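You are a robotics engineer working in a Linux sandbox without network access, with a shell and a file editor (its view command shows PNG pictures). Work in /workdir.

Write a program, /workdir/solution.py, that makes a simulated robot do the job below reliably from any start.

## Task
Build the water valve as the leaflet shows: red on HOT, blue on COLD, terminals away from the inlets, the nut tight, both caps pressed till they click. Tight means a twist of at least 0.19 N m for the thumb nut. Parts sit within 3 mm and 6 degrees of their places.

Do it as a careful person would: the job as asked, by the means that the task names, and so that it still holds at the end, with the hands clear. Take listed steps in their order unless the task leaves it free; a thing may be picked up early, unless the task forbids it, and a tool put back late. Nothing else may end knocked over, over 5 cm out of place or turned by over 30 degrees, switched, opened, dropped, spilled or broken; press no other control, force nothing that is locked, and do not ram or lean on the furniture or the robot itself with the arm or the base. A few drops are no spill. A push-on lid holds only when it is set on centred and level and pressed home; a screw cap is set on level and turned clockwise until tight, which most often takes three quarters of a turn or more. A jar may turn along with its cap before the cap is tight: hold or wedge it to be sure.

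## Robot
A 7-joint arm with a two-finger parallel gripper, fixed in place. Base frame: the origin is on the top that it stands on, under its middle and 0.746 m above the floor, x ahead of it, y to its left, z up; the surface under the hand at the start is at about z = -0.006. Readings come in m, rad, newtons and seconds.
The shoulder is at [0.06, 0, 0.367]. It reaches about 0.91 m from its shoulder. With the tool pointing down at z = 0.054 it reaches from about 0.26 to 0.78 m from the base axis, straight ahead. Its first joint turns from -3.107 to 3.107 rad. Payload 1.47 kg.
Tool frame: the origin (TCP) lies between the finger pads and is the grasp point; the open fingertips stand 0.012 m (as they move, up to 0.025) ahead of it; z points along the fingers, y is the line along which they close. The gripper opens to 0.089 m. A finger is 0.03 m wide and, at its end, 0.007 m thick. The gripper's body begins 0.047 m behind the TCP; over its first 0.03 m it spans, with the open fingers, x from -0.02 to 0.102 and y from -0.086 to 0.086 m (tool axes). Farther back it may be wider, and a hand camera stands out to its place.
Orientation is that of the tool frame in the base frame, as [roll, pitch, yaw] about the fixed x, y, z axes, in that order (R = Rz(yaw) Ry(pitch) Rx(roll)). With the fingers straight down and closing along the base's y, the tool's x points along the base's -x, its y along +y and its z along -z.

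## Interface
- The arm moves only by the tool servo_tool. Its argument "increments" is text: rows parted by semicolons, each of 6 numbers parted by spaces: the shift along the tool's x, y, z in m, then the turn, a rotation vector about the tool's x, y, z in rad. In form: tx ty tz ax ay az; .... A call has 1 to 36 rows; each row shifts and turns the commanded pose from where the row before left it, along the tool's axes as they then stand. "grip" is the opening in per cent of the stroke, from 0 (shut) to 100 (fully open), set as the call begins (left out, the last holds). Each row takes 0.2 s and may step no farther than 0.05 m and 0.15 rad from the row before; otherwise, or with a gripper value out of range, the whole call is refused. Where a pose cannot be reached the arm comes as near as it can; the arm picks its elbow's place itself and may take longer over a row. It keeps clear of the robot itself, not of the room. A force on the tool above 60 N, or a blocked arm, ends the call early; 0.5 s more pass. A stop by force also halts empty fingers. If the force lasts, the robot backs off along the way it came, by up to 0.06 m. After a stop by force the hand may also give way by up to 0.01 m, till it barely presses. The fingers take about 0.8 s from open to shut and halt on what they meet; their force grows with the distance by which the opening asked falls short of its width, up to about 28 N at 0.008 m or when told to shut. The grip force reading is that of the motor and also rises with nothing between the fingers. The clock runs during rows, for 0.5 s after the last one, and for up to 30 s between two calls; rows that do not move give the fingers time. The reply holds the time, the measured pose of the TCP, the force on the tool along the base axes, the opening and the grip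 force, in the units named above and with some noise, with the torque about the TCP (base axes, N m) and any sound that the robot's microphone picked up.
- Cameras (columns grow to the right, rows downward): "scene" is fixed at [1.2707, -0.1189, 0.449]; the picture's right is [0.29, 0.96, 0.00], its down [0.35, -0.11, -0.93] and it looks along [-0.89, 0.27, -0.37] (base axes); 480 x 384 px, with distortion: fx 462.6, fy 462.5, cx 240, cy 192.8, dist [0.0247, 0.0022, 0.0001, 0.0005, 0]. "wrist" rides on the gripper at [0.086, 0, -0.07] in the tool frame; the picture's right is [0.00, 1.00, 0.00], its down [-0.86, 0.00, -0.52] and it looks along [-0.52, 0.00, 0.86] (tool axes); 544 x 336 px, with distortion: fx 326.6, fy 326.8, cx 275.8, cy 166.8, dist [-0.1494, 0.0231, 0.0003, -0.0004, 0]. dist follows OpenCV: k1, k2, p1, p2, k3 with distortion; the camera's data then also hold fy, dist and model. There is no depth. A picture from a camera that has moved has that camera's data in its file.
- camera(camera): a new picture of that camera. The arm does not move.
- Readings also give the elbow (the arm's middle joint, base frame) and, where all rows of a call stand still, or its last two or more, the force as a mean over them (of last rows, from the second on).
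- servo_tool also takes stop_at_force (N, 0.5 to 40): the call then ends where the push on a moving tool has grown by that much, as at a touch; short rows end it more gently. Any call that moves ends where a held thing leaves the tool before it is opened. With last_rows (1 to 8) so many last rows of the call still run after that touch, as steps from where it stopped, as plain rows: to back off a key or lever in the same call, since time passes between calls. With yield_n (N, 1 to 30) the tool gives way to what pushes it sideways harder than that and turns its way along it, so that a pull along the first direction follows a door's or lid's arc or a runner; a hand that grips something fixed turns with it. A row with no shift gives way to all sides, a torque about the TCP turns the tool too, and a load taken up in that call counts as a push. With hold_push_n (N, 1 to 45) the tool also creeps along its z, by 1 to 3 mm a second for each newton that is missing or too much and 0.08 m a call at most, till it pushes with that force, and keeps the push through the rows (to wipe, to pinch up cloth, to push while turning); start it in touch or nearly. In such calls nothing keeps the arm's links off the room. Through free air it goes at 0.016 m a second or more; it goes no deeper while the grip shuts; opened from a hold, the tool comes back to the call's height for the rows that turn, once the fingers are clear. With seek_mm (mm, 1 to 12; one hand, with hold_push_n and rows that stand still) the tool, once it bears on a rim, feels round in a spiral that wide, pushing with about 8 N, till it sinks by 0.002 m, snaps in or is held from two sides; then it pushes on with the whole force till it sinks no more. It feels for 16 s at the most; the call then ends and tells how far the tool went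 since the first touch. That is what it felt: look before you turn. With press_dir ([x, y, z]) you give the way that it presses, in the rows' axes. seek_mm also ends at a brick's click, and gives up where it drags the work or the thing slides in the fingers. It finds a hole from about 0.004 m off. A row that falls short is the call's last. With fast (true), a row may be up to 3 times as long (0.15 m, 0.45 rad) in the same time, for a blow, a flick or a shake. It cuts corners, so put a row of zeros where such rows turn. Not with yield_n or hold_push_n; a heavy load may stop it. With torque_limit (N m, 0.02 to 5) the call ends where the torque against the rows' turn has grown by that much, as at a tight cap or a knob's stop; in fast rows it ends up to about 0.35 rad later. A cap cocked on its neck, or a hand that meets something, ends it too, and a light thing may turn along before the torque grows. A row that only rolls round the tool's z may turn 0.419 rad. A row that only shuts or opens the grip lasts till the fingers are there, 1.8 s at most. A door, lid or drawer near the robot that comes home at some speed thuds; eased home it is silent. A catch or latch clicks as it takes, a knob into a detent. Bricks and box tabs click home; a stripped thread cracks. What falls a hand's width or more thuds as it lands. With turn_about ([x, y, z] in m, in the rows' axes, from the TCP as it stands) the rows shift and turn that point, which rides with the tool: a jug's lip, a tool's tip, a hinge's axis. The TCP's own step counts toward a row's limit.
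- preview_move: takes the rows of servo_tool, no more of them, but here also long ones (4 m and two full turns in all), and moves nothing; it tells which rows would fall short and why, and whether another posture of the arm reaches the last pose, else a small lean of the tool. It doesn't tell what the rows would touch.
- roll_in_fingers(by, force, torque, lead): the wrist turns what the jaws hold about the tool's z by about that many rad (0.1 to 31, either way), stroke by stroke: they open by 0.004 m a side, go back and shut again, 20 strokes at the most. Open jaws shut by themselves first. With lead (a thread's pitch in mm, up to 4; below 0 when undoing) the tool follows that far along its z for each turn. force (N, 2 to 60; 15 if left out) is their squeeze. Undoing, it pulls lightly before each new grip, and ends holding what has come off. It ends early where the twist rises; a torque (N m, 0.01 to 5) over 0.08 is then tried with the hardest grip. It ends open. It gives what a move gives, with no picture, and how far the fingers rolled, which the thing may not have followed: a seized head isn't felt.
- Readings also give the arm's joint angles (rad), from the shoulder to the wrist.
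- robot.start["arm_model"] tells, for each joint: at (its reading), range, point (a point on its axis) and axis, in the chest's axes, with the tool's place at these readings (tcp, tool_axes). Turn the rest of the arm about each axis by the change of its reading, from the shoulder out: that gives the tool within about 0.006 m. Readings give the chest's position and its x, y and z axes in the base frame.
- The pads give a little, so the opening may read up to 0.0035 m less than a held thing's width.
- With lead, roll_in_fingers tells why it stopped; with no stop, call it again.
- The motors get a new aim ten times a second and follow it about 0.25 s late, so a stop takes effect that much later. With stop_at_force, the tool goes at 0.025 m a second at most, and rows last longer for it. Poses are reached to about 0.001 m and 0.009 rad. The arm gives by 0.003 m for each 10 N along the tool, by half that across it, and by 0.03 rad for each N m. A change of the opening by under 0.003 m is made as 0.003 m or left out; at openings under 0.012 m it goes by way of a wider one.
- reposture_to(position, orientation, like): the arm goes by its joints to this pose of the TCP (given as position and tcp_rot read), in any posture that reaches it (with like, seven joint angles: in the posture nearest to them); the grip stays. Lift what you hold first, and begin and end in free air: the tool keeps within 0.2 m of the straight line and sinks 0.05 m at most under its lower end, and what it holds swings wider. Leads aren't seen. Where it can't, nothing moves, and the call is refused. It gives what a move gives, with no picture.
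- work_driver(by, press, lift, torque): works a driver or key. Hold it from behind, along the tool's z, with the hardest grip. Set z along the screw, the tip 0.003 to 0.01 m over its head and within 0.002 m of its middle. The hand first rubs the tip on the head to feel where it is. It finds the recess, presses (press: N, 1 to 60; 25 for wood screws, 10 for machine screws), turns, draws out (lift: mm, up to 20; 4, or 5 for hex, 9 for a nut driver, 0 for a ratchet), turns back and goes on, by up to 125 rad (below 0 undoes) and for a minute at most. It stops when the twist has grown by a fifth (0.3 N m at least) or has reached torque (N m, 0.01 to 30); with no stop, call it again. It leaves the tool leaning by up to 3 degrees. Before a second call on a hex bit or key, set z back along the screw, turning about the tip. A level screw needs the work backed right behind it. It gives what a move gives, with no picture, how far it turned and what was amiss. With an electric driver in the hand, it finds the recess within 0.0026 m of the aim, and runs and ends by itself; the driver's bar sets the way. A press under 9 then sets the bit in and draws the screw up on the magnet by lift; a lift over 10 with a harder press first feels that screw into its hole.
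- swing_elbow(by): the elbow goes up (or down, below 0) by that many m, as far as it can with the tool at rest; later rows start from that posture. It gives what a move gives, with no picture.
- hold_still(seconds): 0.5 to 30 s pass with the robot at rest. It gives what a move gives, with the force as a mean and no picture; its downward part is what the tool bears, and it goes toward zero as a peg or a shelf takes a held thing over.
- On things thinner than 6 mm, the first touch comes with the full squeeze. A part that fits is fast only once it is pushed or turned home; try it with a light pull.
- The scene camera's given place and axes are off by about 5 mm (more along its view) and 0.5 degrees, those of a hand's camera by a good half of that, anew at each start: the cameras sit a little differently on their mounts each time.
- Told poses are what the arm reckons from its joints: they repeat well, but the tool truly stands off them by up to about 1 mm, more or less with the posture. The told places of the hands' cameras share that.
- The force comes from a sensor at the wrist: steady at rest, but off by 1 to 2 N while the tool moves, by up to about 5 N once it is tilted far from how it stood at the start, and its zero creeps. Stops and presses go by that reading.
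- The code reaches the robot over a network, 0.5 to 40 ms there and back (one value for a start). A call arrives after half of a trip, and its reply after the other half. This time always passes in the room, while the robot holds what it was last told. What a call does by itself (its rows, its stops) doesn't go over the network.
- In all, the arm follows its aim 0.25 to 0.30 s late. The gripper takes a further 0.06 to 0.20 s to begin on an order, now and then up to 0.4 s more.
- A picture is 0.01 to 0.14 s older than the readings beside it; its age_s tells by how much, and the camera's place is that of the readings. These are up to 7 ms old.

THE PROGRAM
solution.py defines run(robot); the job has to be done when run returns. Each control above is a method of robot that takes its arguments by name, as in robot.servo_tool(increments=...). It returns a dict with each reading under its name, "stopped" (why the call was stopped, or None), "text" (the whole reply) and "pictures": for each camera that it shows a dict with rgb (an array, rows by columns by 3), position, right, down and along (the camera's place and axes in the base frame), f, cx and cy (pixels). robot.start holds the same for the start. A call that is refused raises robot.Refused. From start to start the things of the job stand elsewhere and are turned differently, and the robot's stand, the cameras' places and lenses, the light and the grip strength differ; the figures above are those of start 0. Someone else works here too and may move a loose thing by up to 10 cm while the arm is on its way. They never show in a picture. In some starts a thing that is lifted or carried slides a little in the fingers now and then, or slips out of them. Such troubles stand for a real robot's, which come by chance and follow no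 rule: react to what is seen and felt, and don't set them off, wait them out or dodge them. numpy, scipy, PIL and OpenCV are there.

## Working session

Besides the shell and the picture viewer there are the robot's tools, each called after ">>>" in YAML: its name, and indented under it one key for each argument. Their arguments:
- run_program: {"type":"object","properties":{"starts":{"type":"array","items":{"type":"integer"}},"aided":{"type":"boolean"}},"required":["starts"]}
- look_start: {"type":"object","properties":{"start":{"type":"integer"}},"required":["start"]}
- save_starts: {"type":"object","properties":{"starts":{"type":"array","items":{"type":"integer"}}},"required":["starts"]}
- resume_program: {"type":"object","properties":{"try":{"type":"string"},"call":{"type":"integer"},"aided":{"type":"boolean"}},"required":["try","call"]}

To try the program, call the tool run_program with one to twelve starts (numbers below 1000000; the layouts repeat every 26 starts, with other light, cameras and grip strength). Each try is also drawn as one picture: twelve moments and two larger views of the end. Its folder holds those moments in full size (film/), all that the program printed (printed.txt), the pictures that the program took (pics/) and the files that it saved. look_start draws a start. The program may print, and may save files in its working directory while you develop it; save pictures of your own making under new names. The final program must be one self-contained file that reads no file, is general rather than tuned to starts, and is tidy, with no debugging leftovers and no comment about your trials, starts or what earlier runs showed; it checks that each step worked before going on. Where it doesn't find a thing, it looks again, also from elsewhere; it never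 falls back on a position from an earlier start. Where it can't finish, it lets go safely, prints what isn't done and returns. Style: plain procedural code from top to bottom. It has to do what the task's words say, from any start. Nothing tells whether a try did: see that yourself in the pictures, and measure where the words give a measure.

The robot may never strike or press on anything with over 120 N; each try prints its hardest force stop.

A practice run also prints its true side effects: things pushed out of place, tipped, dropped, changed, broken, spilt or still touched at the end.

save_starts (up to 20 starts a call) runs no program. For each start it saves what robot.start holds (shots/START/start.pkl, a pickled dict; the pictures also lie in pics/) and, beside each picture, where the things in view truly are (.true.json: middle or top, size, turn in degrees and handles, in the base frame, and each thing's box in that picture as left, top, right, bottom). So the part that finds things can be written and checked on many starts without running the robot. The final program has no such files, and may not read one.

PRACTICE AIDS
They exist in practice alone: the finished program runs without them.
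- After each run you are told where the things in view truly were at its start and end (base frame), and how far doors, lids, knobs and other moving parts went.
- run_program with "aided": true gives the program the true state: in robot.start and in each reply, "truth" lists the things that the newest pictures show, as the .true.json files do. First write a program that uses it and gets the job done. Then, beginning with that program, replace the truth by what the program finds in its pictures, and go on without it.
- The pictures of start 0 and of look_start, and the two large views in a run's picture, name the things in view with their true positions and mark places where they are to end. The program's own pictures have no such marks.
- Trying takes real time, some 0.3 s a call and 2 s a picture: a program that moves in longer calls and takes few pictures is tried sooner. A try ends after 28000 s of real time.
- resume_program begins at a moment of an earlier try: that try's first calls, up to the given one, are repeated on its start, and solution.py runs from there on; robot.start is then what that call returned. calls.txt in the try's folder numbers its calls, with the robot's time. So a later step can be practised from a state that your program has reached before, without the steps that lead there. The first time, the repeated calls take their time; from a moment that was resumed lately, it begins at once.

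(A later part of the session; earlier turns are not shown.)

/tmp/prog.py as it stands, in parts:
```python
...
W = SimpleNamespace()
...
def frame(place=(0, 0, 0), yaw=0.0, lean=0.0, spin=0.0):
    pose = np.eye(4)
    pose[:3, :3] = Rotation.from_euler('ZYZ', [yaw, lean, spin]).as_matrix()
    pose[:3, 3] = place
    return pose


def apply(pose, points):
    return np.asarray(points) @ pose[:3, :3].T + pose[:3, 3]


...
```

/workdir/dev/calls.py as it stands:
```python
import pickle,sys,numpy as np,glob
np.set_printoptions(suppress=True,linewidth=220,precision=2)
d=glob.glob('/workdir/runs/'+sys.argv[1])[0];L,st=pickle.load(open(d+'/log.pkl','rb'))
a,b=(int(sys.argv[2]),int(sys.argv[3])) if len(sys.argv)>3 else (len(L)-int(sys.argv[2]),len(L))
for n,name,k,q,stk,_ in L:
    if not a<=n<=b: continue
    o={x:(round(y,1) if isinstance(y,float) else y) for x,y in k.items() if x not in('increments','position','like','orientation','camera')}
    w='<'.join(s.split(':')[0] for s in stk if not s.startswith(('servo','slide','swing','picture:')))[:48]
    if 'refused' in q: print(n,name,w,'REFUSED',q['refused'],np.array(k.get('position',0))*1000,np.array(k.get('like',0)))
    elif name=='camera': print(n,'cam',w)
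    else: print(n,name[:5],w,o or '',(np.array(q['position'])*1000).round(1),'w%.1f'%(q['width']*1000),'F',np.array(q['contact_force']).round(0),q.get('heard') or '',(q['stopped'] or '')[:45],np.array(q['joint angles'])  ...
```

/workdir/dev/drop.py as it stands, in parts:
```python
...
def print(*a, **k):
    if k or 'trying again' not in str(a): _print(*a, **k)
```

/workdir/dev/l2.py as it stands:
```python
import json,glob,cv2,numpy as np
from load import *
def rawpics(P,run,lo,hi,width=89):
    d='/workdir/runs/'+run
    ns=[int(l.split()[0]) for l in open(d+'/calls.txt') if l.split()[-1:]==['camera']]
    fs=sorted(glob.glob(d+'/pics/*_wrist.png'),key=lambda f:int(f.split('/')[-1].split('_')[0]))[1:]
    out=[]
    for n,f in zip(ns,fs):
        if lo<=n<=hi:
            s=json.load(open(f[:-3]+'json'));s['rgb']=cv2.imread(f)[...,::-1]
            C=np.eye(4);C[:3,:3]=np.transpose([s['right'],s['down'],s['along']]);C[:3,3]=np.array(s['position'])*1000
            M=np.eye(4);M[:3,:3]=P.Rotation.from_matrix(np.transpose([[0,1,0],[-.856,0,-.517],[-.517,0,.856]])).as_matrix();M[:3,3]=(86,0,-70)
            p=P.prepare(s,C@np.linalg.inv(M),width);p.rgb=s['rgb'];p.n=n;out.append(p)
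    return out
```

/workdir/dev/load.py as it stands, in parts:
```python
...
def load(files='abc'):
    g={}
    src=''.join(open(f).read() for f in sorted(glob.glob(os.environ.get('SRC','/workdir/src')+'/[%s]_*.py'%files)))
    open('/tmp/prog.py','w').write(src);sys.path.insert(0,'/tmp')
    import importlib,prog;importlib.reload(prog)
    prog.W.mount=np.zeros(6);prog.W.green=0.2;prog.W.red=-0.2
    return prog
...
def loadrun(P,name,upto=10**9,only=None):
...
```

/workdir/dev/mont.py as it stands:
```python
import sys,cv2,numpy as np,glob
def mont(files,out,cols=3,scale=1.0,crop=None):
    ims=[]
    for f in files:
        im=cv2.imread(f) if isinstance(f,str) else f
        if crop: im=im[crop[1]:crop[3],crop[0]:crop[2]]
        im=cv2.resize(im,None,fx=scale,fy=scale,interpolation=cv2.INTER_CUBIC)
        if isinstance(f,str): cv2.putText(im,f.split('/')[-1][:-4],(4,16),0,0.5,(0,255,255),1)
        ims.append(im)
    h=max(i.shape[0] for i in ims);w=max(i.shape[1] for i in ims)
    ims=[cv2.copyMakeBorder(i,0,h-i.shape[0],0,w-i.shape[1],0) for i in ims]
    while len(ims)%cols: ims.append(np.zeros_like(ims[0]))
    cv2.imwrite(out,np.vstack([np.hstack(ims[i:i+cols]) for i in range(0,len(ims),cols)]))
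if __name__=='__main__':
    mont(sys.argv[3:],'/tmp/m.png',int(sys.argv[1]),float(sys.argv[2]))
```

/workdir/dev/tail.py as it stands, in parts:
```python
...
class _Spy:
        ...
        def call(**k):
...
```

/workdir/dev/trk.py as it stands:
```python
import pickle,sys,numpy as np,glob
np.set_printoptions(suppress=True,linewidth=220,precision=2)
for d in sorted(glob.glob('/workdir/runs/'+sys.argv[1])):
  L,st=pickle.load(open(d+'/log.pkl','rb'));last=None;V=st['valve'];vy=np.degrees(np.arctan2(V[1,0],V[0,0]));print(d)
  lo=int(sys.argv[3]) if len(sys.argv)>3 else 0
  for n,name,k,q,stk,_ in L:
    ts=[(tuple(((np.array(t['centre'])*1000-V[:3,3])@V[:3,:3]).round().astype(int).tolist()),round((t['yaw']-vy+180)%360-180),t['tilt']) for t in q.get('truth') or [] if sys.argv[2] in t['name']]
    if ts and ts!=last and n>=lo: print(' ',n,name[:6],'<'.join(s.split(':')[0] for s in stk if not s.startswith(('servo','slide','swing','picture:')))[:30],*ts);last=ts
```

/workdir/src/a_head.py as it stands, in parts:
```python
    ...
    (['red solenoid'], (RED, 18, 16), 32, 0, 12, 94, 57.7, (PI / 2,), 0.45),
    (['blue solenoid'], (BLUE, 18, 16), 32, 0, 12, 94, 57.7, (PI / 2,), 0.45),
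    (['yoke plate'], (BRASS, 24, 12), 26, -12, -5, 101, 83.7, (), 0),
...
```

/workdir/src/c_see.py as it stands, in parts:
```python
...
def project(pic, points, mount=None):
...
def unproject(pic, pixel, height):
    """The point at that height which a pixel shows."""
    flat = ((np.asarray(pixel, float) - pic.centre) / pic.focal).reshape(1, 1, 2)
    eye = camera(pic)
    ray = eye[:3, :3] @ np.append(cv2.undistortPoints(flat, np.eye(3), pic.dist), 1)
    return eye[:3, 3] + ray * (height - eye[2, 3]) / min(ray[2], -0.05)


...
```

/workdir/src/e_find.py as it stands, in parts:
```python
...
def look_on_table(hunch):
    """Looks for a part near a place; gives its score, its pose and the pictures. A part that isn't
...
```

```bash
cd /workdir/dev; grep -E "^#(70[0-9]|71[0-9]|72[0-9]) " ../runs/023_start40/dev.txt | cut -c1-180; cat > t5.py <<'E'
from load import *
from mont import mont
P=load('abcdefg');W=P.W
pics,_=loadrun(P,'023_start40',760,lambda n,s:698<n)
ims=[]
for p in pics:
    t=[t for t in p.truth if t['name']=='blue solenoid']
    if not t: continue
    c=np.array(t[0]['centre'])*1000;px=P.project(p,c);r=45*326/np.linalg.norm(c-p.told[:3,3])
    M=np.array([[150/r,0,150-150/r*px[0]],[0,150/r,150-150/r*px[1]]])
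    im=cv2.warpAffine(p.rgb[...,::-1].copy(),M,(300,300),flags=cv2.INTER_CUBIC);cv2.putText(im,str(p.n),(2,14),0,.5,(0,255,255));ims.append(im)
mont(ims,'/tmp/m.png',4)
E
python3 t5.py
```

```text
#706 locate blue solenoid [577.  42.] 0.72 [577.    43.     1.     0.71   0.12]
#706     mouth [0.92 7.5 ]
#706     mouth [0.92 7.55]
#706   ends 1.32
#706 grasp 3.2 polar [525.55   3.24  29.24   0.74   0.  ] grip [-9.    0.   36.55] yaw 2.09 [32. 45.] None 0
#712   there 0.66
#715   there 0.71
#717   held [-9.55 -0.39 36.88] [-9.39 -0.23 37.04] [-9.46  0.14 37.04] [-0.01 -0.02] 31.2
#722   line up [582.45   3.61  86.87  -1.51  -0.  ] valve [ 0.11 -0.04  0.04] servo [-0.12  0.14  0.07] sag [ 0.74  0.77  0.67  0.25  0.19  0.07 -0.08 -0.03]
#724   in [1.03 0.27 0.62] [-0.3, -1.3, 0.0] None
#728   top [ 0.48 -0.13  0.56]
#729 DONE blue solenoid
```

View /tmp/m.png

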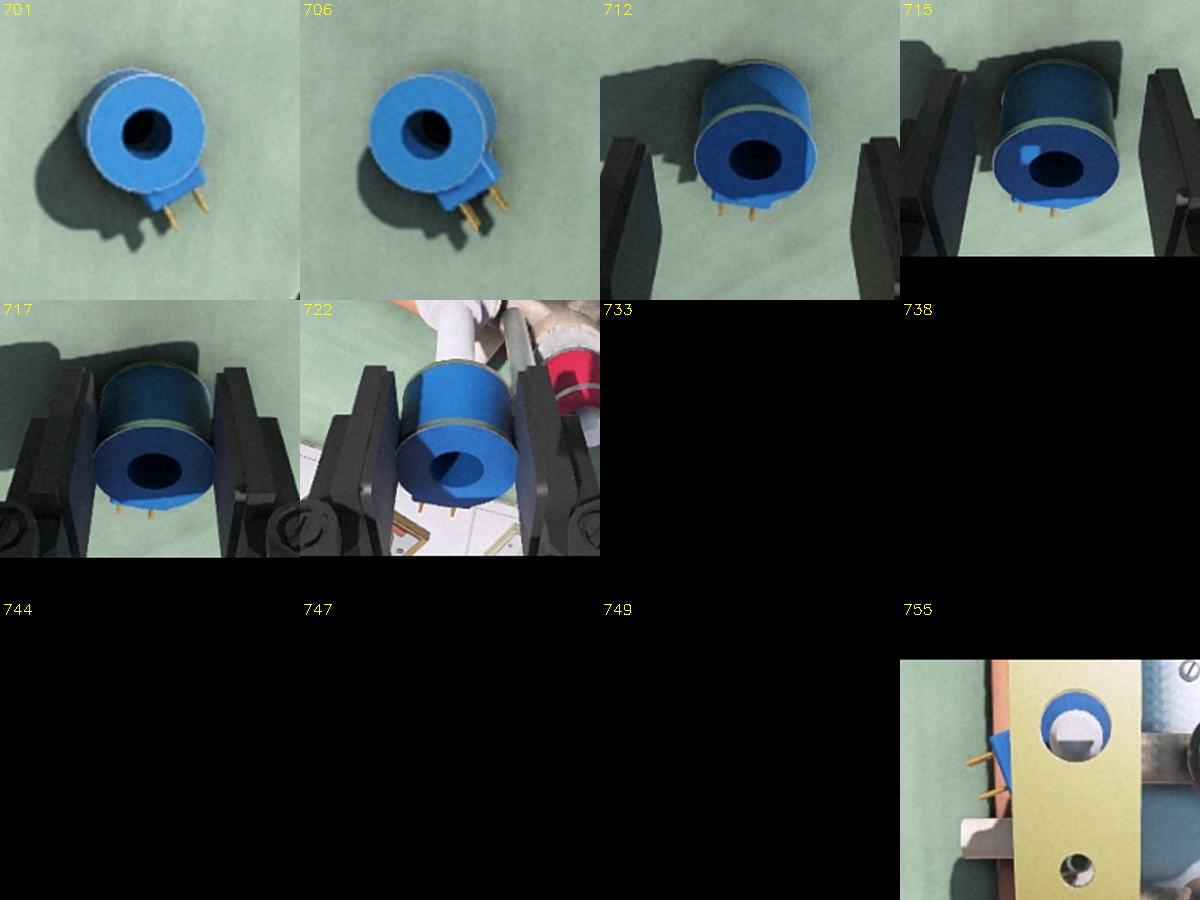

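```bash
cd /workdir/dev; cat > sy.py <<'E'
import pickle,sys,numpy as np,glob
for d in sorted(sum([glob.glob('/workdir/runs/'+a+'/log.pkl') for a in sys.argv[1:]],[])):
  L,st=pickle.load(open(d,'rb'));V=st['valve'];vy=np.degrees(np.arctan2(V[1,0],V[0,0]))
  for nm in ('red sol','blue sol'):
    out=[];last=None
    for n,name,k,q,stk,_ in L:
      for t in q.get('truth') or []:
        if nm in t['name']:
          p=(np.array(t['centre'])*1000-V[:3,3])@V[:3,:3];y=round((t['yaw']-vy+180)%360-180)
          if abs(p[0])<40 and abs(p[1])<15 and 65<p[2]<125 and y!=last:
            out.append('%s%d:%d'%([s.split(':')[0] for s in stk if not s.startswith(('servo','slide','swing','set_f'))][0][:5],n,y));last=y
    if out: print(d[14:-8],nm[:3],*out[:16])
E
python3 sy.py '015*' '023*'
```

```text
015_start0 red line_269:0 tight368:1
015_start0 blu line_300:1
015_start4 red line_333:-3 tight461:-2 tight462:-1
015_start4 blu line_395:-1 let_g399:0 tight462:1
023_start36 red line_345:-2 tight482:-3 tight483:-2
023_start36 blu line_411:1 press415:2 let_g416:3 touch417:5 press420:4 tight482:6 tight483:4
023_start40 red line_689:-2
023_start40 blu line_721:19
023_start41 red line_273:-1 press277:0
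023_start41 blu line_306:0 touch313:2
023_start43 red line_297:-2
023_start43 blu line_388:0
023_start44 red trave973:-4
023_start44 blu trave973:1
```

```bash
cd /workdir/dev; for s in 41 42 43; do echo == $s; n=$(grep -n DROP ../runs/023_start$s/dev.txt | tail -1 | cut -d: -f1); tail -n +$n ../runs/023_start$s/dev.txt | grep -v -E "mouth|ends" | head -24 | cut -c1-160; done; python3 calls.py 023_start41 1 2000 | grep -B6 -A2 -E "above 60|60 N|force on the tool (rose|pass|exc|was|reach)" | cut -c1-220 | head -20
```

```text
== 41
#436 DROP inlet screen over
#437 SETBACK it slipped out of the fingers
#466   patch [  3. -36.  33.] 0.97
#466   patch [ -6. -36.   9.] 0.77
#466   patch [  6. -33.  60.] 0.58
#466 on valve inlet screen 0.54 [ -0.    -0.     1.     5.67 -35.5   16.77]
#466 grasp 39.1 polar [427.74   3.67  42.84   1.1    0.  ] grip [-5.    0.   35.96] yaw 3.14 [18.8 31.8] None 0
#470   there 0.07
#470 SETBACK it is no longer where it was seen
#548   patch [  3. -36.  33.] 0.97
#548   patch [ -6. -36.   9.] 0.75
#548   patch [  9. -30.  57.] 0.55
#548 on valve inlet screen 0.54 [ -0.02  -0.02   1.     5.85 -35.68  16.68]
#548 grasp 58.5 polar [431.91   3.63  36.35  -1.14   0.45] grip [-2.02 -0.36 33.81] yaw -1.67 [18.9 31.9] 0.45 0
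#555   there 0.05
#555 SETBACK it is no longer where it was seen
#568 locate inlet screen [340. 371.] 0.47 [339.   372.     1.     0.38   0.07]
#577   round 4 0.38 [  0.     0.     1.   337.94 372.12  -9.9 ]
#577   any 0.44 [  0.04   0.26   0.97 338.12 370.37  -7.16]
#610 locate inlet screen [743. 399.] 0.41 [740.   398.     1.     0.37   0.08]
#610   round 2 0.37 [  0.     0.     1.   740.63 398.19  -9.9 ]
#610   any 0.41 [ -0.11   0.02   0.99 741.66 397.89  -8.1 ]
#620 locate inlet screen [ 557. -165.] 0.41 None
#628 locate inlet screen [635. 383.] 0.4 [614.   389.     1.     0.38   0.08]
== 42
#88 DROP diaphragm over
#89 SETBACK it slipped out of the fingers
#118   patch [ -6. -36.  21.] 1.0
#118   patch [ -3. -36.  48.] 0.72
#118   patch [  6. -33.  72.] 0.15
#118 on valve diaphragm 0.71 [  0.02   0.     1.    -5.84 -37.13  15.85]
#118 grasp 40.6 polar [372.92   3.88  44.46  -0.68  -0.6 ] grip [-21.69   0.    26.97] yaw 1.78 [13.18 26.18] -0.6 0
#125   there 0.96
#125 SETBACK the fingers did not get down to it
#136 locate diaphragm [209. 409.] 0.7 [209.   409.     1.     0.83   0.24]
#149   round 5 0.82 [  0.     0.     1.   209.33 409.25  -5.9 ]
#149 grasp 0.7 polar [431.31   4.37  28.04  -0.53   0.  ] grip [ 5.   -0.   33.29] yaw -2.44 [13.15 26.15] None 95
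#154   there 0.86
#157   there 0.82
#158   held [ 4.71 -0.45 33.64] [ 4.65 -0.55 33.58] [ 4.65 -0.01 33.58] [-0. -0.] 12.9
#163   line up [375.82   4.01  63.69  -0.48   0.  ] valve [ 0.08 -0.07  0.53] servo [-0.52 -0.42  0.09] sag [ 0.56  0.5   0.46  0.34  0.11  0.04 -0.19 -0.23]
#165   in [ 0.45 -0.19  0.28] [-0.3, 0.2, 0.3] None
#169   top [ 0.63  0.41 -0.2 ]
#170 DONE diaphragm
#207 locate diaphragm [253.  50.] 0.43 [252.    38.    -0.36   0.43  -0.34]
#261   patch [ -6. -36.  21.] 1.0
#261   patch [ -3. -36.  48.] 0.69
#261 on valve diaphragm 0.71 [  0.02   0.01   1.    -5.78 -37.13  16.16]
#261 grasp 36.7 polar [364.57   3.9   35.71  -0.4    0.  ] grip [ 6.86  0.   25.45] yaw 0.3 [23.99 30.99] 0 0
== 43
#453 DROP thumb nut over
#454 SETBACK it slipped out of the fingers
#483   patch [ -3. -48.  33.] 0.95
#483   patch [ -9. -54.   9.] 0.42
#483   patch [ -9. -42.  57.] 0.17
#483 on valve thumb nut 0.39 [  0.32   0.01   0.95  -7.55 -48.6   14.95]
#515 locate thumb nut [139. 289.] 0.49 [138.   282.     0.     0.31   0.03]
#528   round 5 0.38 [  0.03  -0.79   0.61 153.68 302.28   4.03]
#528   any 0.43 [ -0.1   -0.92   0.39 142.38 294.6    5.79]
#537 locate thumb nut [ 639. -210.] 0.49 [ 625.   -208.      0.      0.38    0.03]
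#558   round 7 0.36 [   0.01    1.      0.    623.04 -227.17   10.9 ]
#558   any 0.39 [   0.1     0.97    0.22  628.04 -224.86    5.94]
#565 locate thumb nut [ 618. -445.] 0.42 None
#573 locate thumb nut [816. 209.] 0.41 None
#627   patch [ -3. -48.  33.] 0.95
#627   patch [ -9. -54.   9.] 0.41
#627   patch [ -9. -42.  57.] 0.17
#627 on valve thumb nut 0.52 [  0.87  -0.49   0.   -12.59 -43.43  28.19]
#627 grasp 47.0 polar [416.97   2.92  43.34   2.75   0.3 ] grip [-27.27   0.    25.86] yaw -2.78 [24.68 31.68] -1 0
#634   there 0.21
#635 SETBACK the fingers did not get down to it
#646 locate thumb nut [ 659. -209.] 0.58 [ 635.   -207.      0.      0.36    0.02]
#667   round 7 0.36 [   0.09   -1.      0.    634.51 -206.6    10.9 ]
#667   any 0.39 [  -0.11   -0.99    0.06  626.42 -207.36   19.17]
144 servo travel<travel<line_up<fit<do_step<do_step  [350.6 112.1 165.8] w8.1 F [-0. -0. -0.]   
145 repos travel<travel<line_up<fit<do_step<do_step  [389.3 244.9 165.3] w8.1 F [ 0. -0. -0.]   
146 servo line_up<fit<do_step<do_step  [389.1 246.3  96.2] w8.1 F [-0.  0. -0.]   
147 cam line_up<fit<do_step<do_step
148 servo lower_in<lower_in<fit<do_step<do_step {'stop_at_force': 3} [389.  246.1  89.6] w8.1 F [-0. -0.  0.]   
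149 servo lower_in<lower_in<fit<do_step<do_step {'stop_at_force': 3} [388.8 246.   80.4] w8.1 F [-0.  0. -0.]  stopped in row 7: the force on the tool chang 
150 servo press<lower_in<lower_in<fit<do_step<do_step {'hold_push_n': 8, 'press_dir': [0.0029999955000020243, 0.003592629694411733, 0.9999890464594491], 'seek_mm': 2.5} [387.4 246.1  67.8] w8.1 F [-0. -0. -0.]  stopped i
151 servo set_fingers<let_go<fit<do_step<do_step {'grip': 14.7} [388.6 245.8  67.8] w12.9 F [ 0.  0. -0.]   
152 servo touch_top<fit<do_step<do_step  [387.7 245.8 110. ] w12.9 F [ 0. -0. -0.]   
```

```bash
cd /workdir/dev; python3 - <<'E'
import pickle,collections,re
L,st=pickle.load(open('/workdir/runs/023_start41/log.pkl','rb'))
c=collections.defaultdict(list)
for n,name,k,q,stk,_ in L:
    if q.get('stopped'): c[re.sub(r'[\d.]+','N',q['stopped'])[:150]].append(n)
for k,v in c.items(): print(k,v[:5],len(v))
E
cat > zc.py <<'E'
# zc.py cols size R run:call[:name] ... crops round the valve (or named truth item)
from load import *
from mont import mont
P=load('abcdefg');W=P.W
cols,S,R=map(int,sys.argv[1:4]);ims=[]
for a in sys.argv[4:]:
    r,ns,*nm=a.split(':');lo,hi=(list(map(int,ns.split('-')))*2)[:2] if '-' in ns else (int(ns),int(ns))
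    pics,_=loadrun(P,r.replace('/','_start'),hi,lambda n,s:lo<=n)
    for p in pics:
        c=P.apply(W.valve,(0,-30,30))
        if nm:
            cs=[np.array(t['centre'])*1000 for t in p.truth if nm[0] in t['name']]
            c=min(cs,key=lambda c:np.linalg.norm(P.project(p,c)-(272,190))) if cs else P.unproject(p,(272,190),W.table)
        px=P.project(p,c);k=S/2/(R*326/np.linalg.norm(c-p.told[:3,3]))
        im=cv2.warpAffine(p.rgb[...,::-1].copy(),np.array([[k,0,S/2-k*px[0]],[0,k,S/2-k*px[1]]]),(S,S),flags=cv2.INTER_CUBIC)
        im=(255*(im/255.)**0.8).astype(np.uint8);cv2.putText(im,'%s:%d'%(r,p.n),(2,14),0,.5,(0,255,255));ims.append(im)
mont(ims,'/tmp/m.png',cols)
E
python3 zc.py 4 340 80 023/41:448-457 023/42:100-109 023/43:465-474
```

```text
stopped in row N: the force on the tool changed by as much as was asked; the commanded pose now lies on the row's line, as far along as the tool got [59, 86, 90, 118, 122] 31
stopped in row N: the force on the tool passed its limit at N N (the readings are from after the stop); the commanded pose is now the measured one [150] 1
stopped in row N: it sank and bears again, or is held from two sides; the commanded pose is now the measured one [373] 1
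the twist at the wrist rose to the torque asked for [376] 1
```

View /tmp/m.png

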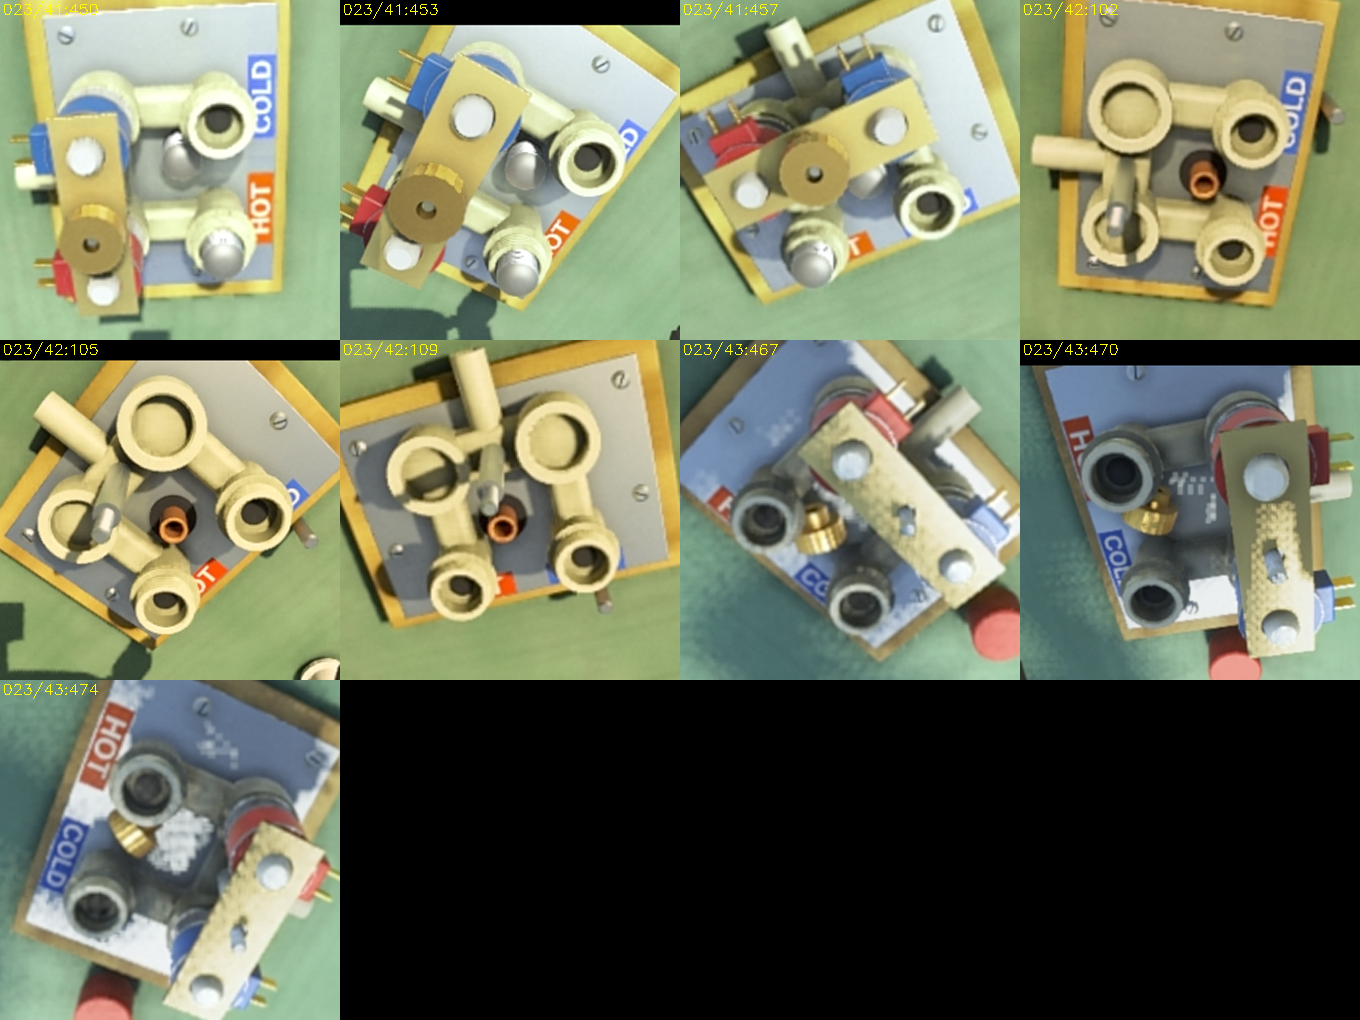

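```bash
cd /workdir/dev; cat > t6.py <<'E'
import json,glob,cv2,numpy as np,sys
from mont import mont
d='/workdir/runs/'+sys.argv[1];lo,hi=int(sys.argv[2]),int(sys.argv[3])
C=[l.split() for l in open(d+'/calls.txt') if l[0].isdigit()]
ns=[int(l[0]) for l in C if l[-1]=='camera'];name={int(l[0]):l[-1] for l in C}
fs=sorted(glob.glob(d+'/pics/*_wrist.png'),key=lambda f:int(f.split('/')[-1].split('_')[0]))[1:]
ims=[]
for n,f in zip(ns,fs):
    s=json.load(open(f[:-3]+'json'))
    if lo<n<hi and name[n-2]=='servo_tool' and name[n-3]=='reposture_to':
        im=cv2.imread(f)[:,90:460].copy();cv2.putText(im,'%d %s'%(n,np.round(np.array(s['position'])*1000)),(2,16),0,.55,(0,255,255),2);ims.append(im)
print(len(ims));mont(ims[:20],'/tmp/m.png',5,.75)
E
python3 t6.py 018_start36 125 1400
```

```text
11
```

View /tmp/m.png

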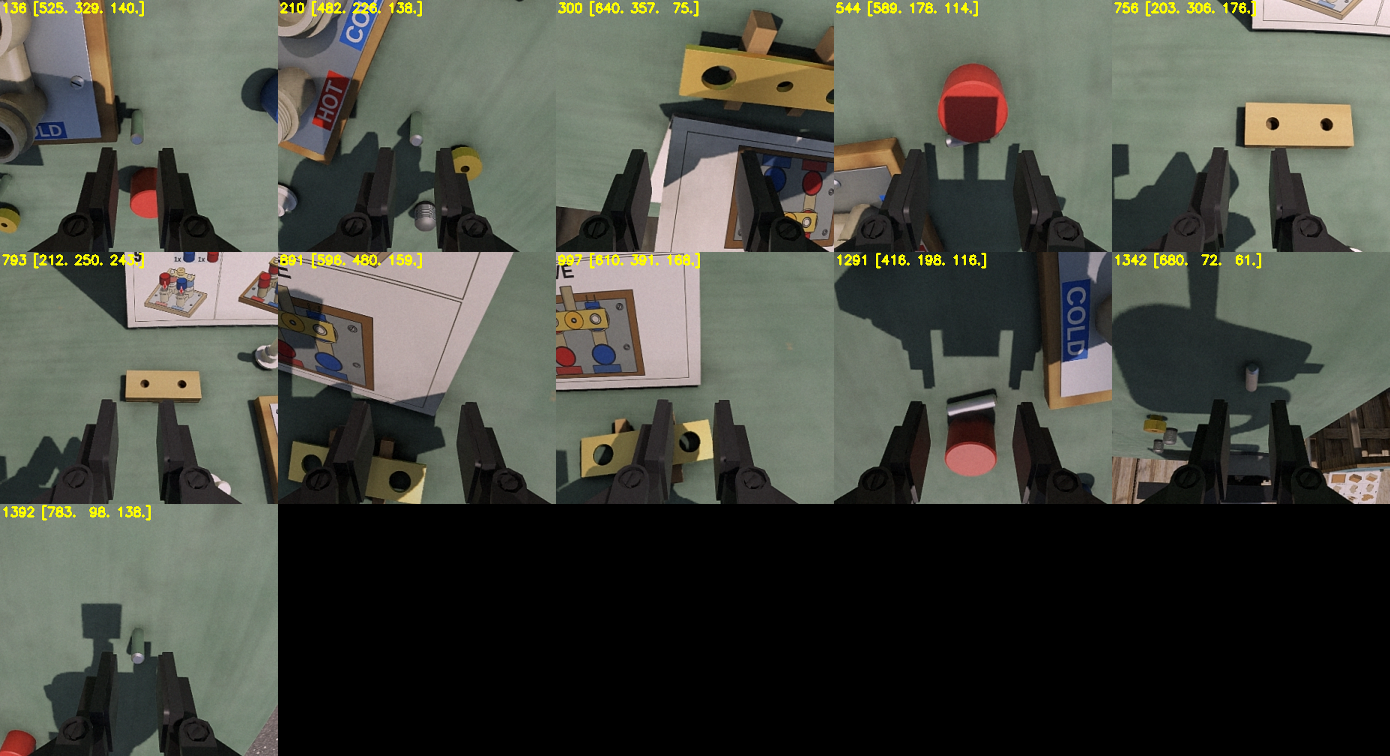

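```bash
cd /workdir/dev; cat > t7.py <<'E'
from l2 import *
P=load('abcdefg');W=P.W
st=pickle.load(open('/workdir/runs/023_start36/log.pkl','rb'))[1];vars(W).update(st);W.fitted=W.fitted[:3];W.astray={'plunger'};W.misses=[]
d='/workdir/runs/018_start36'
ns=[int(l.split()[0]) for l in open(d+'/calls.txt') if l.split()[-1:]==['camera']]
fs=sorted(glob.glob(d+'/pics/*_wrist.json'),key=lambda f:int(f.split('/')[-1].split('_')[0]))[1:]
S=[json.load(open(f)) for f in fs];rnd=[abs(s['along'][2]+.856)<.01 and min(abs(s['position'][2]*1000-W.table-h) for h in (160,200))<1.5 for s in S]
for i in range(2,len(S)-1):
    if rnd[i] and not rnd[i-1] and ns[i]<1300:
        j=i
        while rnd[j+1]: j+=1
        pics=rawpics(P,'018_start36',ns[i-2],ns[j]);it=iter(pics)
        P.picture_from=lambda t:next(it);P.pictures_round=lambda k,p:pics[2:]
        c=pics[2].told;h=c[2,3]-W.table-70;a=c[:2,2]/np.linalg.norm(c[:2,2]);pl=c[:2,3]+a*(86+.9*h-25)
        W.loose=[];print(ns[i],end=' ');P.look_on_table(P.SimpleNamespace(kind='plunger',pose=P.frame((*pl,W.table)),score=1,lead=0))
E
python3 t7.py | tr '\n' ' ' | sed 's/ \([0-9]* locate\)/\n\1/g' | sed 's/  */ /g; s/locate plunger//' | cut -c1-210;  grep -h -A1 -E " round " ../runs/023_start4[04]/dev.txt | grep -E "round|any" | cut -c1-70
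```

```text
84  [340. 289.] 1.0 None
114  [406. 298.] 1.0 None
185  [409. 183.] 1.0 [410. 184. 1. 0.77 0.77] ends 0.05 round 8 0.78 [ 0. 0. 1. 410.48 184.09 -6.6 ] ends 0.05
264  [592. 435.] 1.0 [616. 437. 0. 0.46 0.09] ends 0.0 round 4 0.38 [ 0.21 -0.98 0. 615.08 437.38 -2.6 ] any 0.44 [ 0.23 -0.83 -0.51 613.3 436.96 21.58] ends -0.03
292  [610. 480.] 1.0 [608. 497. 0. 0.34 -0.03] ends 0.0 round 3 0.49 [ -1. -0.06 0. 615.33 472.85 -2.6 ] any 0.51 [ 1. 0.07 0.03 582.08 467.44 0.38] ends 0.0
316  [592. 439.] 1.0 [603. 400. 1. 0.41 0.41] ends 0.05 round 4 0.36 [ 0. 0. 1. 604.22 401.92 -6.6 ] any 0.0 [ 0.64 0.05 0.77 581.23 396.09 -14.21] ends 0.05
334  [558. 431.] 1.0 [591. 438. 1. 0.35 0.07] ends 0.05 round 5 0.38 [ -0.97 -0.24 0. 613.12 475.25 -2.6 ] any 0.36 [ 0.99 -0.08 -0.09 588.05 433.42 9.83] ends 0.0
380  [592. 435.] 1.0 [625. 406. 0. 0.46 0.08] ends 0.0 round 4 0.38 [ 0.27 -0.96 0. 614.15 436.85 -2.6 ] any 0.43 [ 0.22 -0.86 -0.46 613.66 437.48 19.5 ] ends -0.02
460  [272. 351.] 1.0 [273. 336. 0. 0.4 -0.02] ends 0.0 round 7 0.42 [ 0.05 -1. 0. 271.83 368.11 -2.6 ] any 0.49 [ 0.07 -1. -0.02 270.84 369.99 6.62] ends -0.0
490  [197. 350.] 1.0 [196. 367. 0. 0.4 -0.06] ends 0.0 round 7 0.37 [ 0.28 0.96 0. 192.7 335.5 -2.6 ] any 0.51 [ -0.07 0.99 -0.12 201.24 333.71 9.32] ends -0.01
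520  [510. 184.] 1.0 [512. 170. 0. 0.47 0.03] ends 0.0 round 7 0.53 [ 0.17 -0.98 0. 506.09 200.47 -2.6 ] any 0.53 [ -0.21 0.98 0.05 511.44 169.94 -2.1 ] ends 0.0
582  [568. 431.] 1.0 [536. 422. 0. 0.39 -0.02] ends 0.0 round 5 0.32 [ -0.2 0.98 0. 542.21 391. -2.6 ] any 0.36 [ -0.21 0.96 -0.17 542.59 393.39 11.36] ends 0.0
628  [565. 432.] 1.0 [582. 436. 0. 0.27 0.27] ends 0.0 round 5 0.0 False any 0.0 [ 0.19 0.02 0.98 552.11 431.06 -24.13]
702  [273. 351.] 1.0 [274. 336. 0. 0.42 0.02] ends 0.0 round 7 0.44 [ 0.05 -1. 0. 271.9 368.77 -2.6 ] any 0.49 [ -0.06 0.99 -0.11 272.81 337.98 9.04] ends -0.01
732  [198. 350.] 1.0 [196. 366. 0. 0.39 -0.07] ends 0.0 round 7 0.36 [ -0.06 1. 0. 193.28 336.94 -2.6 ] any 0.5 [ -0.05 0.99 -0.1 201.05 333.85 8.82] ends -0.0
773  [203. 368.] 1.0 [203. 369. 1. 0.39 -0.06] ends 0.05 round 6 0.42 [ -0.01 -1. 0. 192.91 372.76 -2.6 ] any 0.48 [ -0. 0.99 -0.17 200.51 340.81 10.39] ends -0.01
811  [198. 355.] 1.0 [198. 373. 0. 0.42 -0.04] ends 0.0 round 7 0.37 [ -0.02 1. 0. 193.19 341.75 -2.6 ] any 0.5 [ -0.02 1. -0.09 200.83 340.47 8.46] ends -0.0
865  [592. 434.] 1.0 [617. 437. 0. 0.45 0.01] ends 0.0 round 4 0.36 [ -0.25 0.97 0. 622.07 406.95 -2.6 ] any 0.44 [ 0.23 -0.83 -0.51 613.53 436.79 21.5 ] ends -0.03
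883  [608. 481.] 1.0 [610. 466. 0. 0.46 -0.02] ends 0.0 round 3 0.52 [ -1. -0.06 0. 614.93 472.71 -2.6 ] any 0.52 [ -1. -0.07 -0.02 613.33 470.05 0.91] ends 0.0
907  [591. 438.] 1.0 [591. 439. 1. 0.44 0.44] ends 0.05 round 4 0.33 [ 0. 0. 1. 591.23 439.63 -6.6 ] any 0.0 [ 0.52 -0.13 0.85 577.48 438.13 -16.61] ends 0.05
925  [558. 433.] 1.0 [558. 433. 1. 0.35 0.35] ends 0.05 round 5 0.39 [ -1. -0.04 0. 571.05 467.4 -2.6 ] any 0.0 [ -0.57 0.47 0.67 574.93 417.55 -14.54] ends 0.0
971  [593. 435.] 1.0 [625. 406. 0. 0.46 0.09] ends 0.0 round 4 0.36 [ 0.23 -0.97 0. 617.09 436.82 -2.6 ] any 0.43 [ -0.17 0.98 -0.14 620.9 405.17 9.6 ] ends -0.01
989  [608. 480.] 1.0 [609. 465. 0. 0.46 0.03] ends 0.0 round 3 0.5 [ -0.04 1. 0. 608.95 465.35 -2.6 ] any 0.55 [ 1. 0.06 0.02 581.91 467.38 2.3 ] ends 0.0
1014  [590. 438.] 1.0 [591. 439. 1. 0.44 0.44] ends 0.05 round 4 0.31 [ 0. 0. 1. 591.04 440.18 -6.6 ] any 0.0 [ -0.37 0.64 0.67 602.17 418.95 -12.56] ends 0.05
1032  [558. 431.] 1.0 [591. 438. 1. 0.35 0.08] ends 0.05 round 5 0.42 [ -1. -0.07 0. 612.45 473.72 -2.6 ] any 0.0 [ -0.51 -0.16 0.85 606.94 439.25 -16.99] ends 0.0
1078  [593. 435.] 1.0 [616. 436. 0. 0.46 0.09] ends 0.0 round 4 0.38 [ -0.25 0.97 0. 622.3 406.04 -2.6 ] any 0.43 [ 0.26 -0.82 -0.51 612.63 436.67 21.49] ends -0.03
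1148  [273. 354.] 1.0 [274. 339. 0. 0.42 0.02] ends 0.0 round 7 0.45 [ -0.01 1. 0. 273.35 341.18 -2.6 ] any 0.49 [ 0.02 -1. -0.02 272.35 372.97 6.61] ends 0.0
1178  [197. 355.] 1.0 [198. 341. 0. 0.39 -0.06] ends 0.0 round 7 0.39 [ 0.24 0.97 0. 193.96 341.41 -2.6 ] any 0.49 [ -0.01 0.99 -0.13 200.84 340.97 9.14] ends -0.01
1209  [213. 441.] 1.0 [197. 441. 0. 0.34 0.34] ends 0.0 round 3 0.42 [ -1. -0.07 0. 228.82 443.67 -2.6 ] any 0.51 [ 0.06 0.33 0.94 198.09 440.72 -2.75] ends 0.05
1267  [510. 184.] 1.0 [510. 201. 0. 0.43 -0.13] 
#209   round 7 0.6 [  0.27   0.96   0.   364.52  42.81  -3.9 ]
#209   any 0.61 [  0.26   0.97  -0.   364.54  42.79  -3.49]
#266   round 7 0.76 [  0.     0.     1.   461.84 -13.85  -7.9 ]
#342   round 7 0.81 [ -0.19  -0.96  -0.21 385.43 158.48   9.35]
#399   round 7 0.79 [  0.     0.     1.   407.03   4.67  -7.9 ]
#446   round 6 0.77 [  0.     0.     1.   508.48 355.58  -7.9 ]
#540   round 6 0.79 [ -0.07   0.98  -0.21 692.53 165.64   9.35]
#591   round 7 0.77 [  0.97   0.11  -0.21 375.22   8.69   9.35]
#644   round 7 0.78 [  0.     0.     1.   518.36 -28.7   -7.9 ]
#200   round 8 0.81 [   0.      0.      1.    395.98 -315.97   -2.9 ]
#250   round 8 0.81 [   0.      0.      1.    462.29 -276.82   -2.9 ]
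#365   round 7 0.33 [  0.49   0.87   0.   593.78 -90.81   1.1 ]
#365   any 0.42 [ -0.43  -0.83   0.35 609.7  -62.65   6.82]
#399   round 8 0.29 [   0.7     0.72    0.    656.98 -127.03    1.1 ]
#399   any 0.39 [   0.66    0.67   -0.34  658.48 -130.59   18.91]
#429   round 7 0.31 [  0.     0.     1.   662.22 -92.19  -2.9 ]
#429   any 0.39 [  -0.72    0.63    0.29  677.81 -114.4    10.13]
#460   round 2 0.62 [  0.57  -0.82   0.   154.31  33.44   1.1 ]
#460   any 0.52 [  0.09   0.     1.   178.84  63.49  -2.25]
#476   round 2 0.57 [  0.     0.     1.   178.05  63.23  -2.9 ]
#476   any 0.59 [  0.1   -0.02   1.   177.98  63.59  -2.32]
#534   round 8 0.71 [   0.      0.      1.    363.89 -298.93   -2.9 ]
#589   round 8 0.32 [  -0.49   -0.87    0.    675.75 -104.08    1.1 ]
#589   any 0.4 [   0.6     0.72   -0.35  658.78 -131.01   19.61]
#619   round 7 0.61 [  -0.87   -0.49    0.    313.83 -115.63    1.1 ]
#619   any 0.62 [   0.81    0.57   -0.14  288.12 -133.05    4.08]
#726   round 7 0.66 [  -0.72    0.7     0.    397.49 -316.63    1.1 ]
#726   any 0.66 [   0.73   -0.68   -0.01  374.31 -294.49    2.11]
#791   round 8 0.71 [   0.      0.      1.    353.87 -282.8    -2.9 ]
```

```bash
cd /workdir/dev; grep -E "DROP|SETBACK|DONE|grasp|set down|on valve" ../runs/023_start44/dev.txt | sed -n '8,44p' | cut -c1-150; python3 trk.py 023_start44 'plunger' 476 | head -24 | cut -c1-120
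```

```text
#158 set down [ 400. -320.   -3.] [466.9    2.39  26.64   0.     0.  ]
#200 grasp 0.6 polar [466.19   2.39  30.98   0.06   0.  ] grip [-5.    0.   33.29] yaw 2.44 [13.15 26.15] None 256
#205 SETBACK it is no longer where it was seen
#250 grasp 0.6 polar [493.31   2.54  31.04   0.08   0.  ] grip [-5.   0.  33.3] yaw 2.62 [13.2 26.2] None 8
#271 DONE diaphragm
#280 grasp 0.6 polar [335.27   2.44  38.28   0.     0.  ] grip [ 5.   -0.   41.14] yaw 2.44 [ 7.97 20.97] None 0
#296 DROP plunger over
#297 SETBACK it slipped out of the fingers
#326 on valve plunger 0.0 False
#460 grasp 29.6 polar [113.65   3.37  35.29  -0.07   0.45] grip [  3.8  -13.86  26.46] yaw -3.14 [30.51 43.51] 0.45 350
#467 SETBACK it is no longer where it was seen
#476 grasp 8.4 polar [141.39   3.63  37.94  -0.14   0.3 ] grip [ 4.88  0.   40.4 ] yaw -2.79 [ 7.97 20.97] 0.3 632
#490 set down [ 370. -305.   -3.] [434.89   2.36  37.6    0.     0.3 ]
#534 grasp 0.6 polar [421.36   2.36  38.9    0.08   0.  ] grip [ 5.   -0.   41.14] yaw 2.44 [ 7.97 20.97] None 20
#555 DONE plunger
#619 grasp 7.2 polar [263.1    2.62  26.71  -2.11   0.6 ] grip [-10.24  -0.    38.18] yaw 3.14 [ 8. 21.] -1 133
#632 set down [ 385. -305.   -3.] [445.7    2.39  26.38   0.    -1.  ]
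#636 DROP plunger raise
#637 SETBACK it slipped out of the fingers
#676 on valve plunger 0.64 [ -0.92  -0.38  -0.13 -96.77 -66.85   7.03]
#676 grasp 14.4 polar [317.32   2.8   22.54   0.75   0.  ] grip [-15.86  -0.    22.65] yaw -0.8 [ 8. 21.] 0.0 0
#688 set down [ 385. -305.   -3.] [445.7    2.39  24.19   0.     0.  ]
#726 grasp 4.1 polar [429.05   2.39  24.25  -0.    -1.  ] grip [-0.9  -0.   40.68] yaw -0.0 [ 8. 21.] 0.6 250
#743 set down [ 375. -305.   -3.] [438.46   2.37  30.1    0.     0.6 ]
#791 grasp 0.6 polar [412.82   2.38  38.86   0.07   0.  ] grip [-5.    0.   41.14] yaw 2.44 [ 7.97 20.97] None 11
#812 DONE plunger
#821 grasp 0.1 polar [274.06   2.97  55.69  -0.     0.  ] grip [ 0.    0.   56.79] yaw 2.97 [13.15 26.15] None 60
#843 DONE guide tube
#852 grasp 9.3 polar [120.79   3.3   51.33  -0.33   0.6 ] grip [18.07 -0.   51.21] yaw 2.97 [13.15 26.15] 0.6 340
#866 set down [ 385. -305.   -3.] [445.7    2.39  49.33   0.     0.6 ]
#885 grasp 0.1 polar [429.79   2.39  54.82   0.06   0.  ] grip [ 0.    0.   56.79] yaw 2.44 [13.15 26.15] None 17
#907 DONE guide tube
#916 grasp 3.3 polar [687.42   3.07  34.28   0.84   0.  ] grip [-9.    0.   36.55] yaw 1.05 [32. 45.] None 44
#939 DONE red solenoid
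#948 grasp 3.3 polar [354.36   2.61  35.1    0.79   0.  ] grip [ 9.   -0.   36.55] yaw -1.05 [32. 45.] None 0
#971 DONE blue solenoid
#980 grasp 3.5 polar [549.57   3.    29.87  -0.42   0.  ] grip [38.5  -0.   19.77] yaw -0.0 [26. 39.] None 70
/workdir/runs/023_start44
  557 repost travel<travel<picture_from<loo ((-28, -1, 55), 63, 0) ((-171, -90, 4), -61, 90)
  803 repost travel<travel<line_up<fit<do_s ((-28, -1, 55), 63, 0) ((30, 0, 149), -178, 180)
  909 repost travel<travel<picture_from<loo ((-28, 0, 55), 64, 0) ((31, -1, 55), -178, 180)
  973 repost travel<travel<picture_from<loo ((-28, 0, 55), 64, 1) ((30, 0, 55), -177, 179)
  1011 repost travel<travel<picture_from<loo ((-28, 0, 55), 64, 0) ((30, 0, 55), -177, 179)
```

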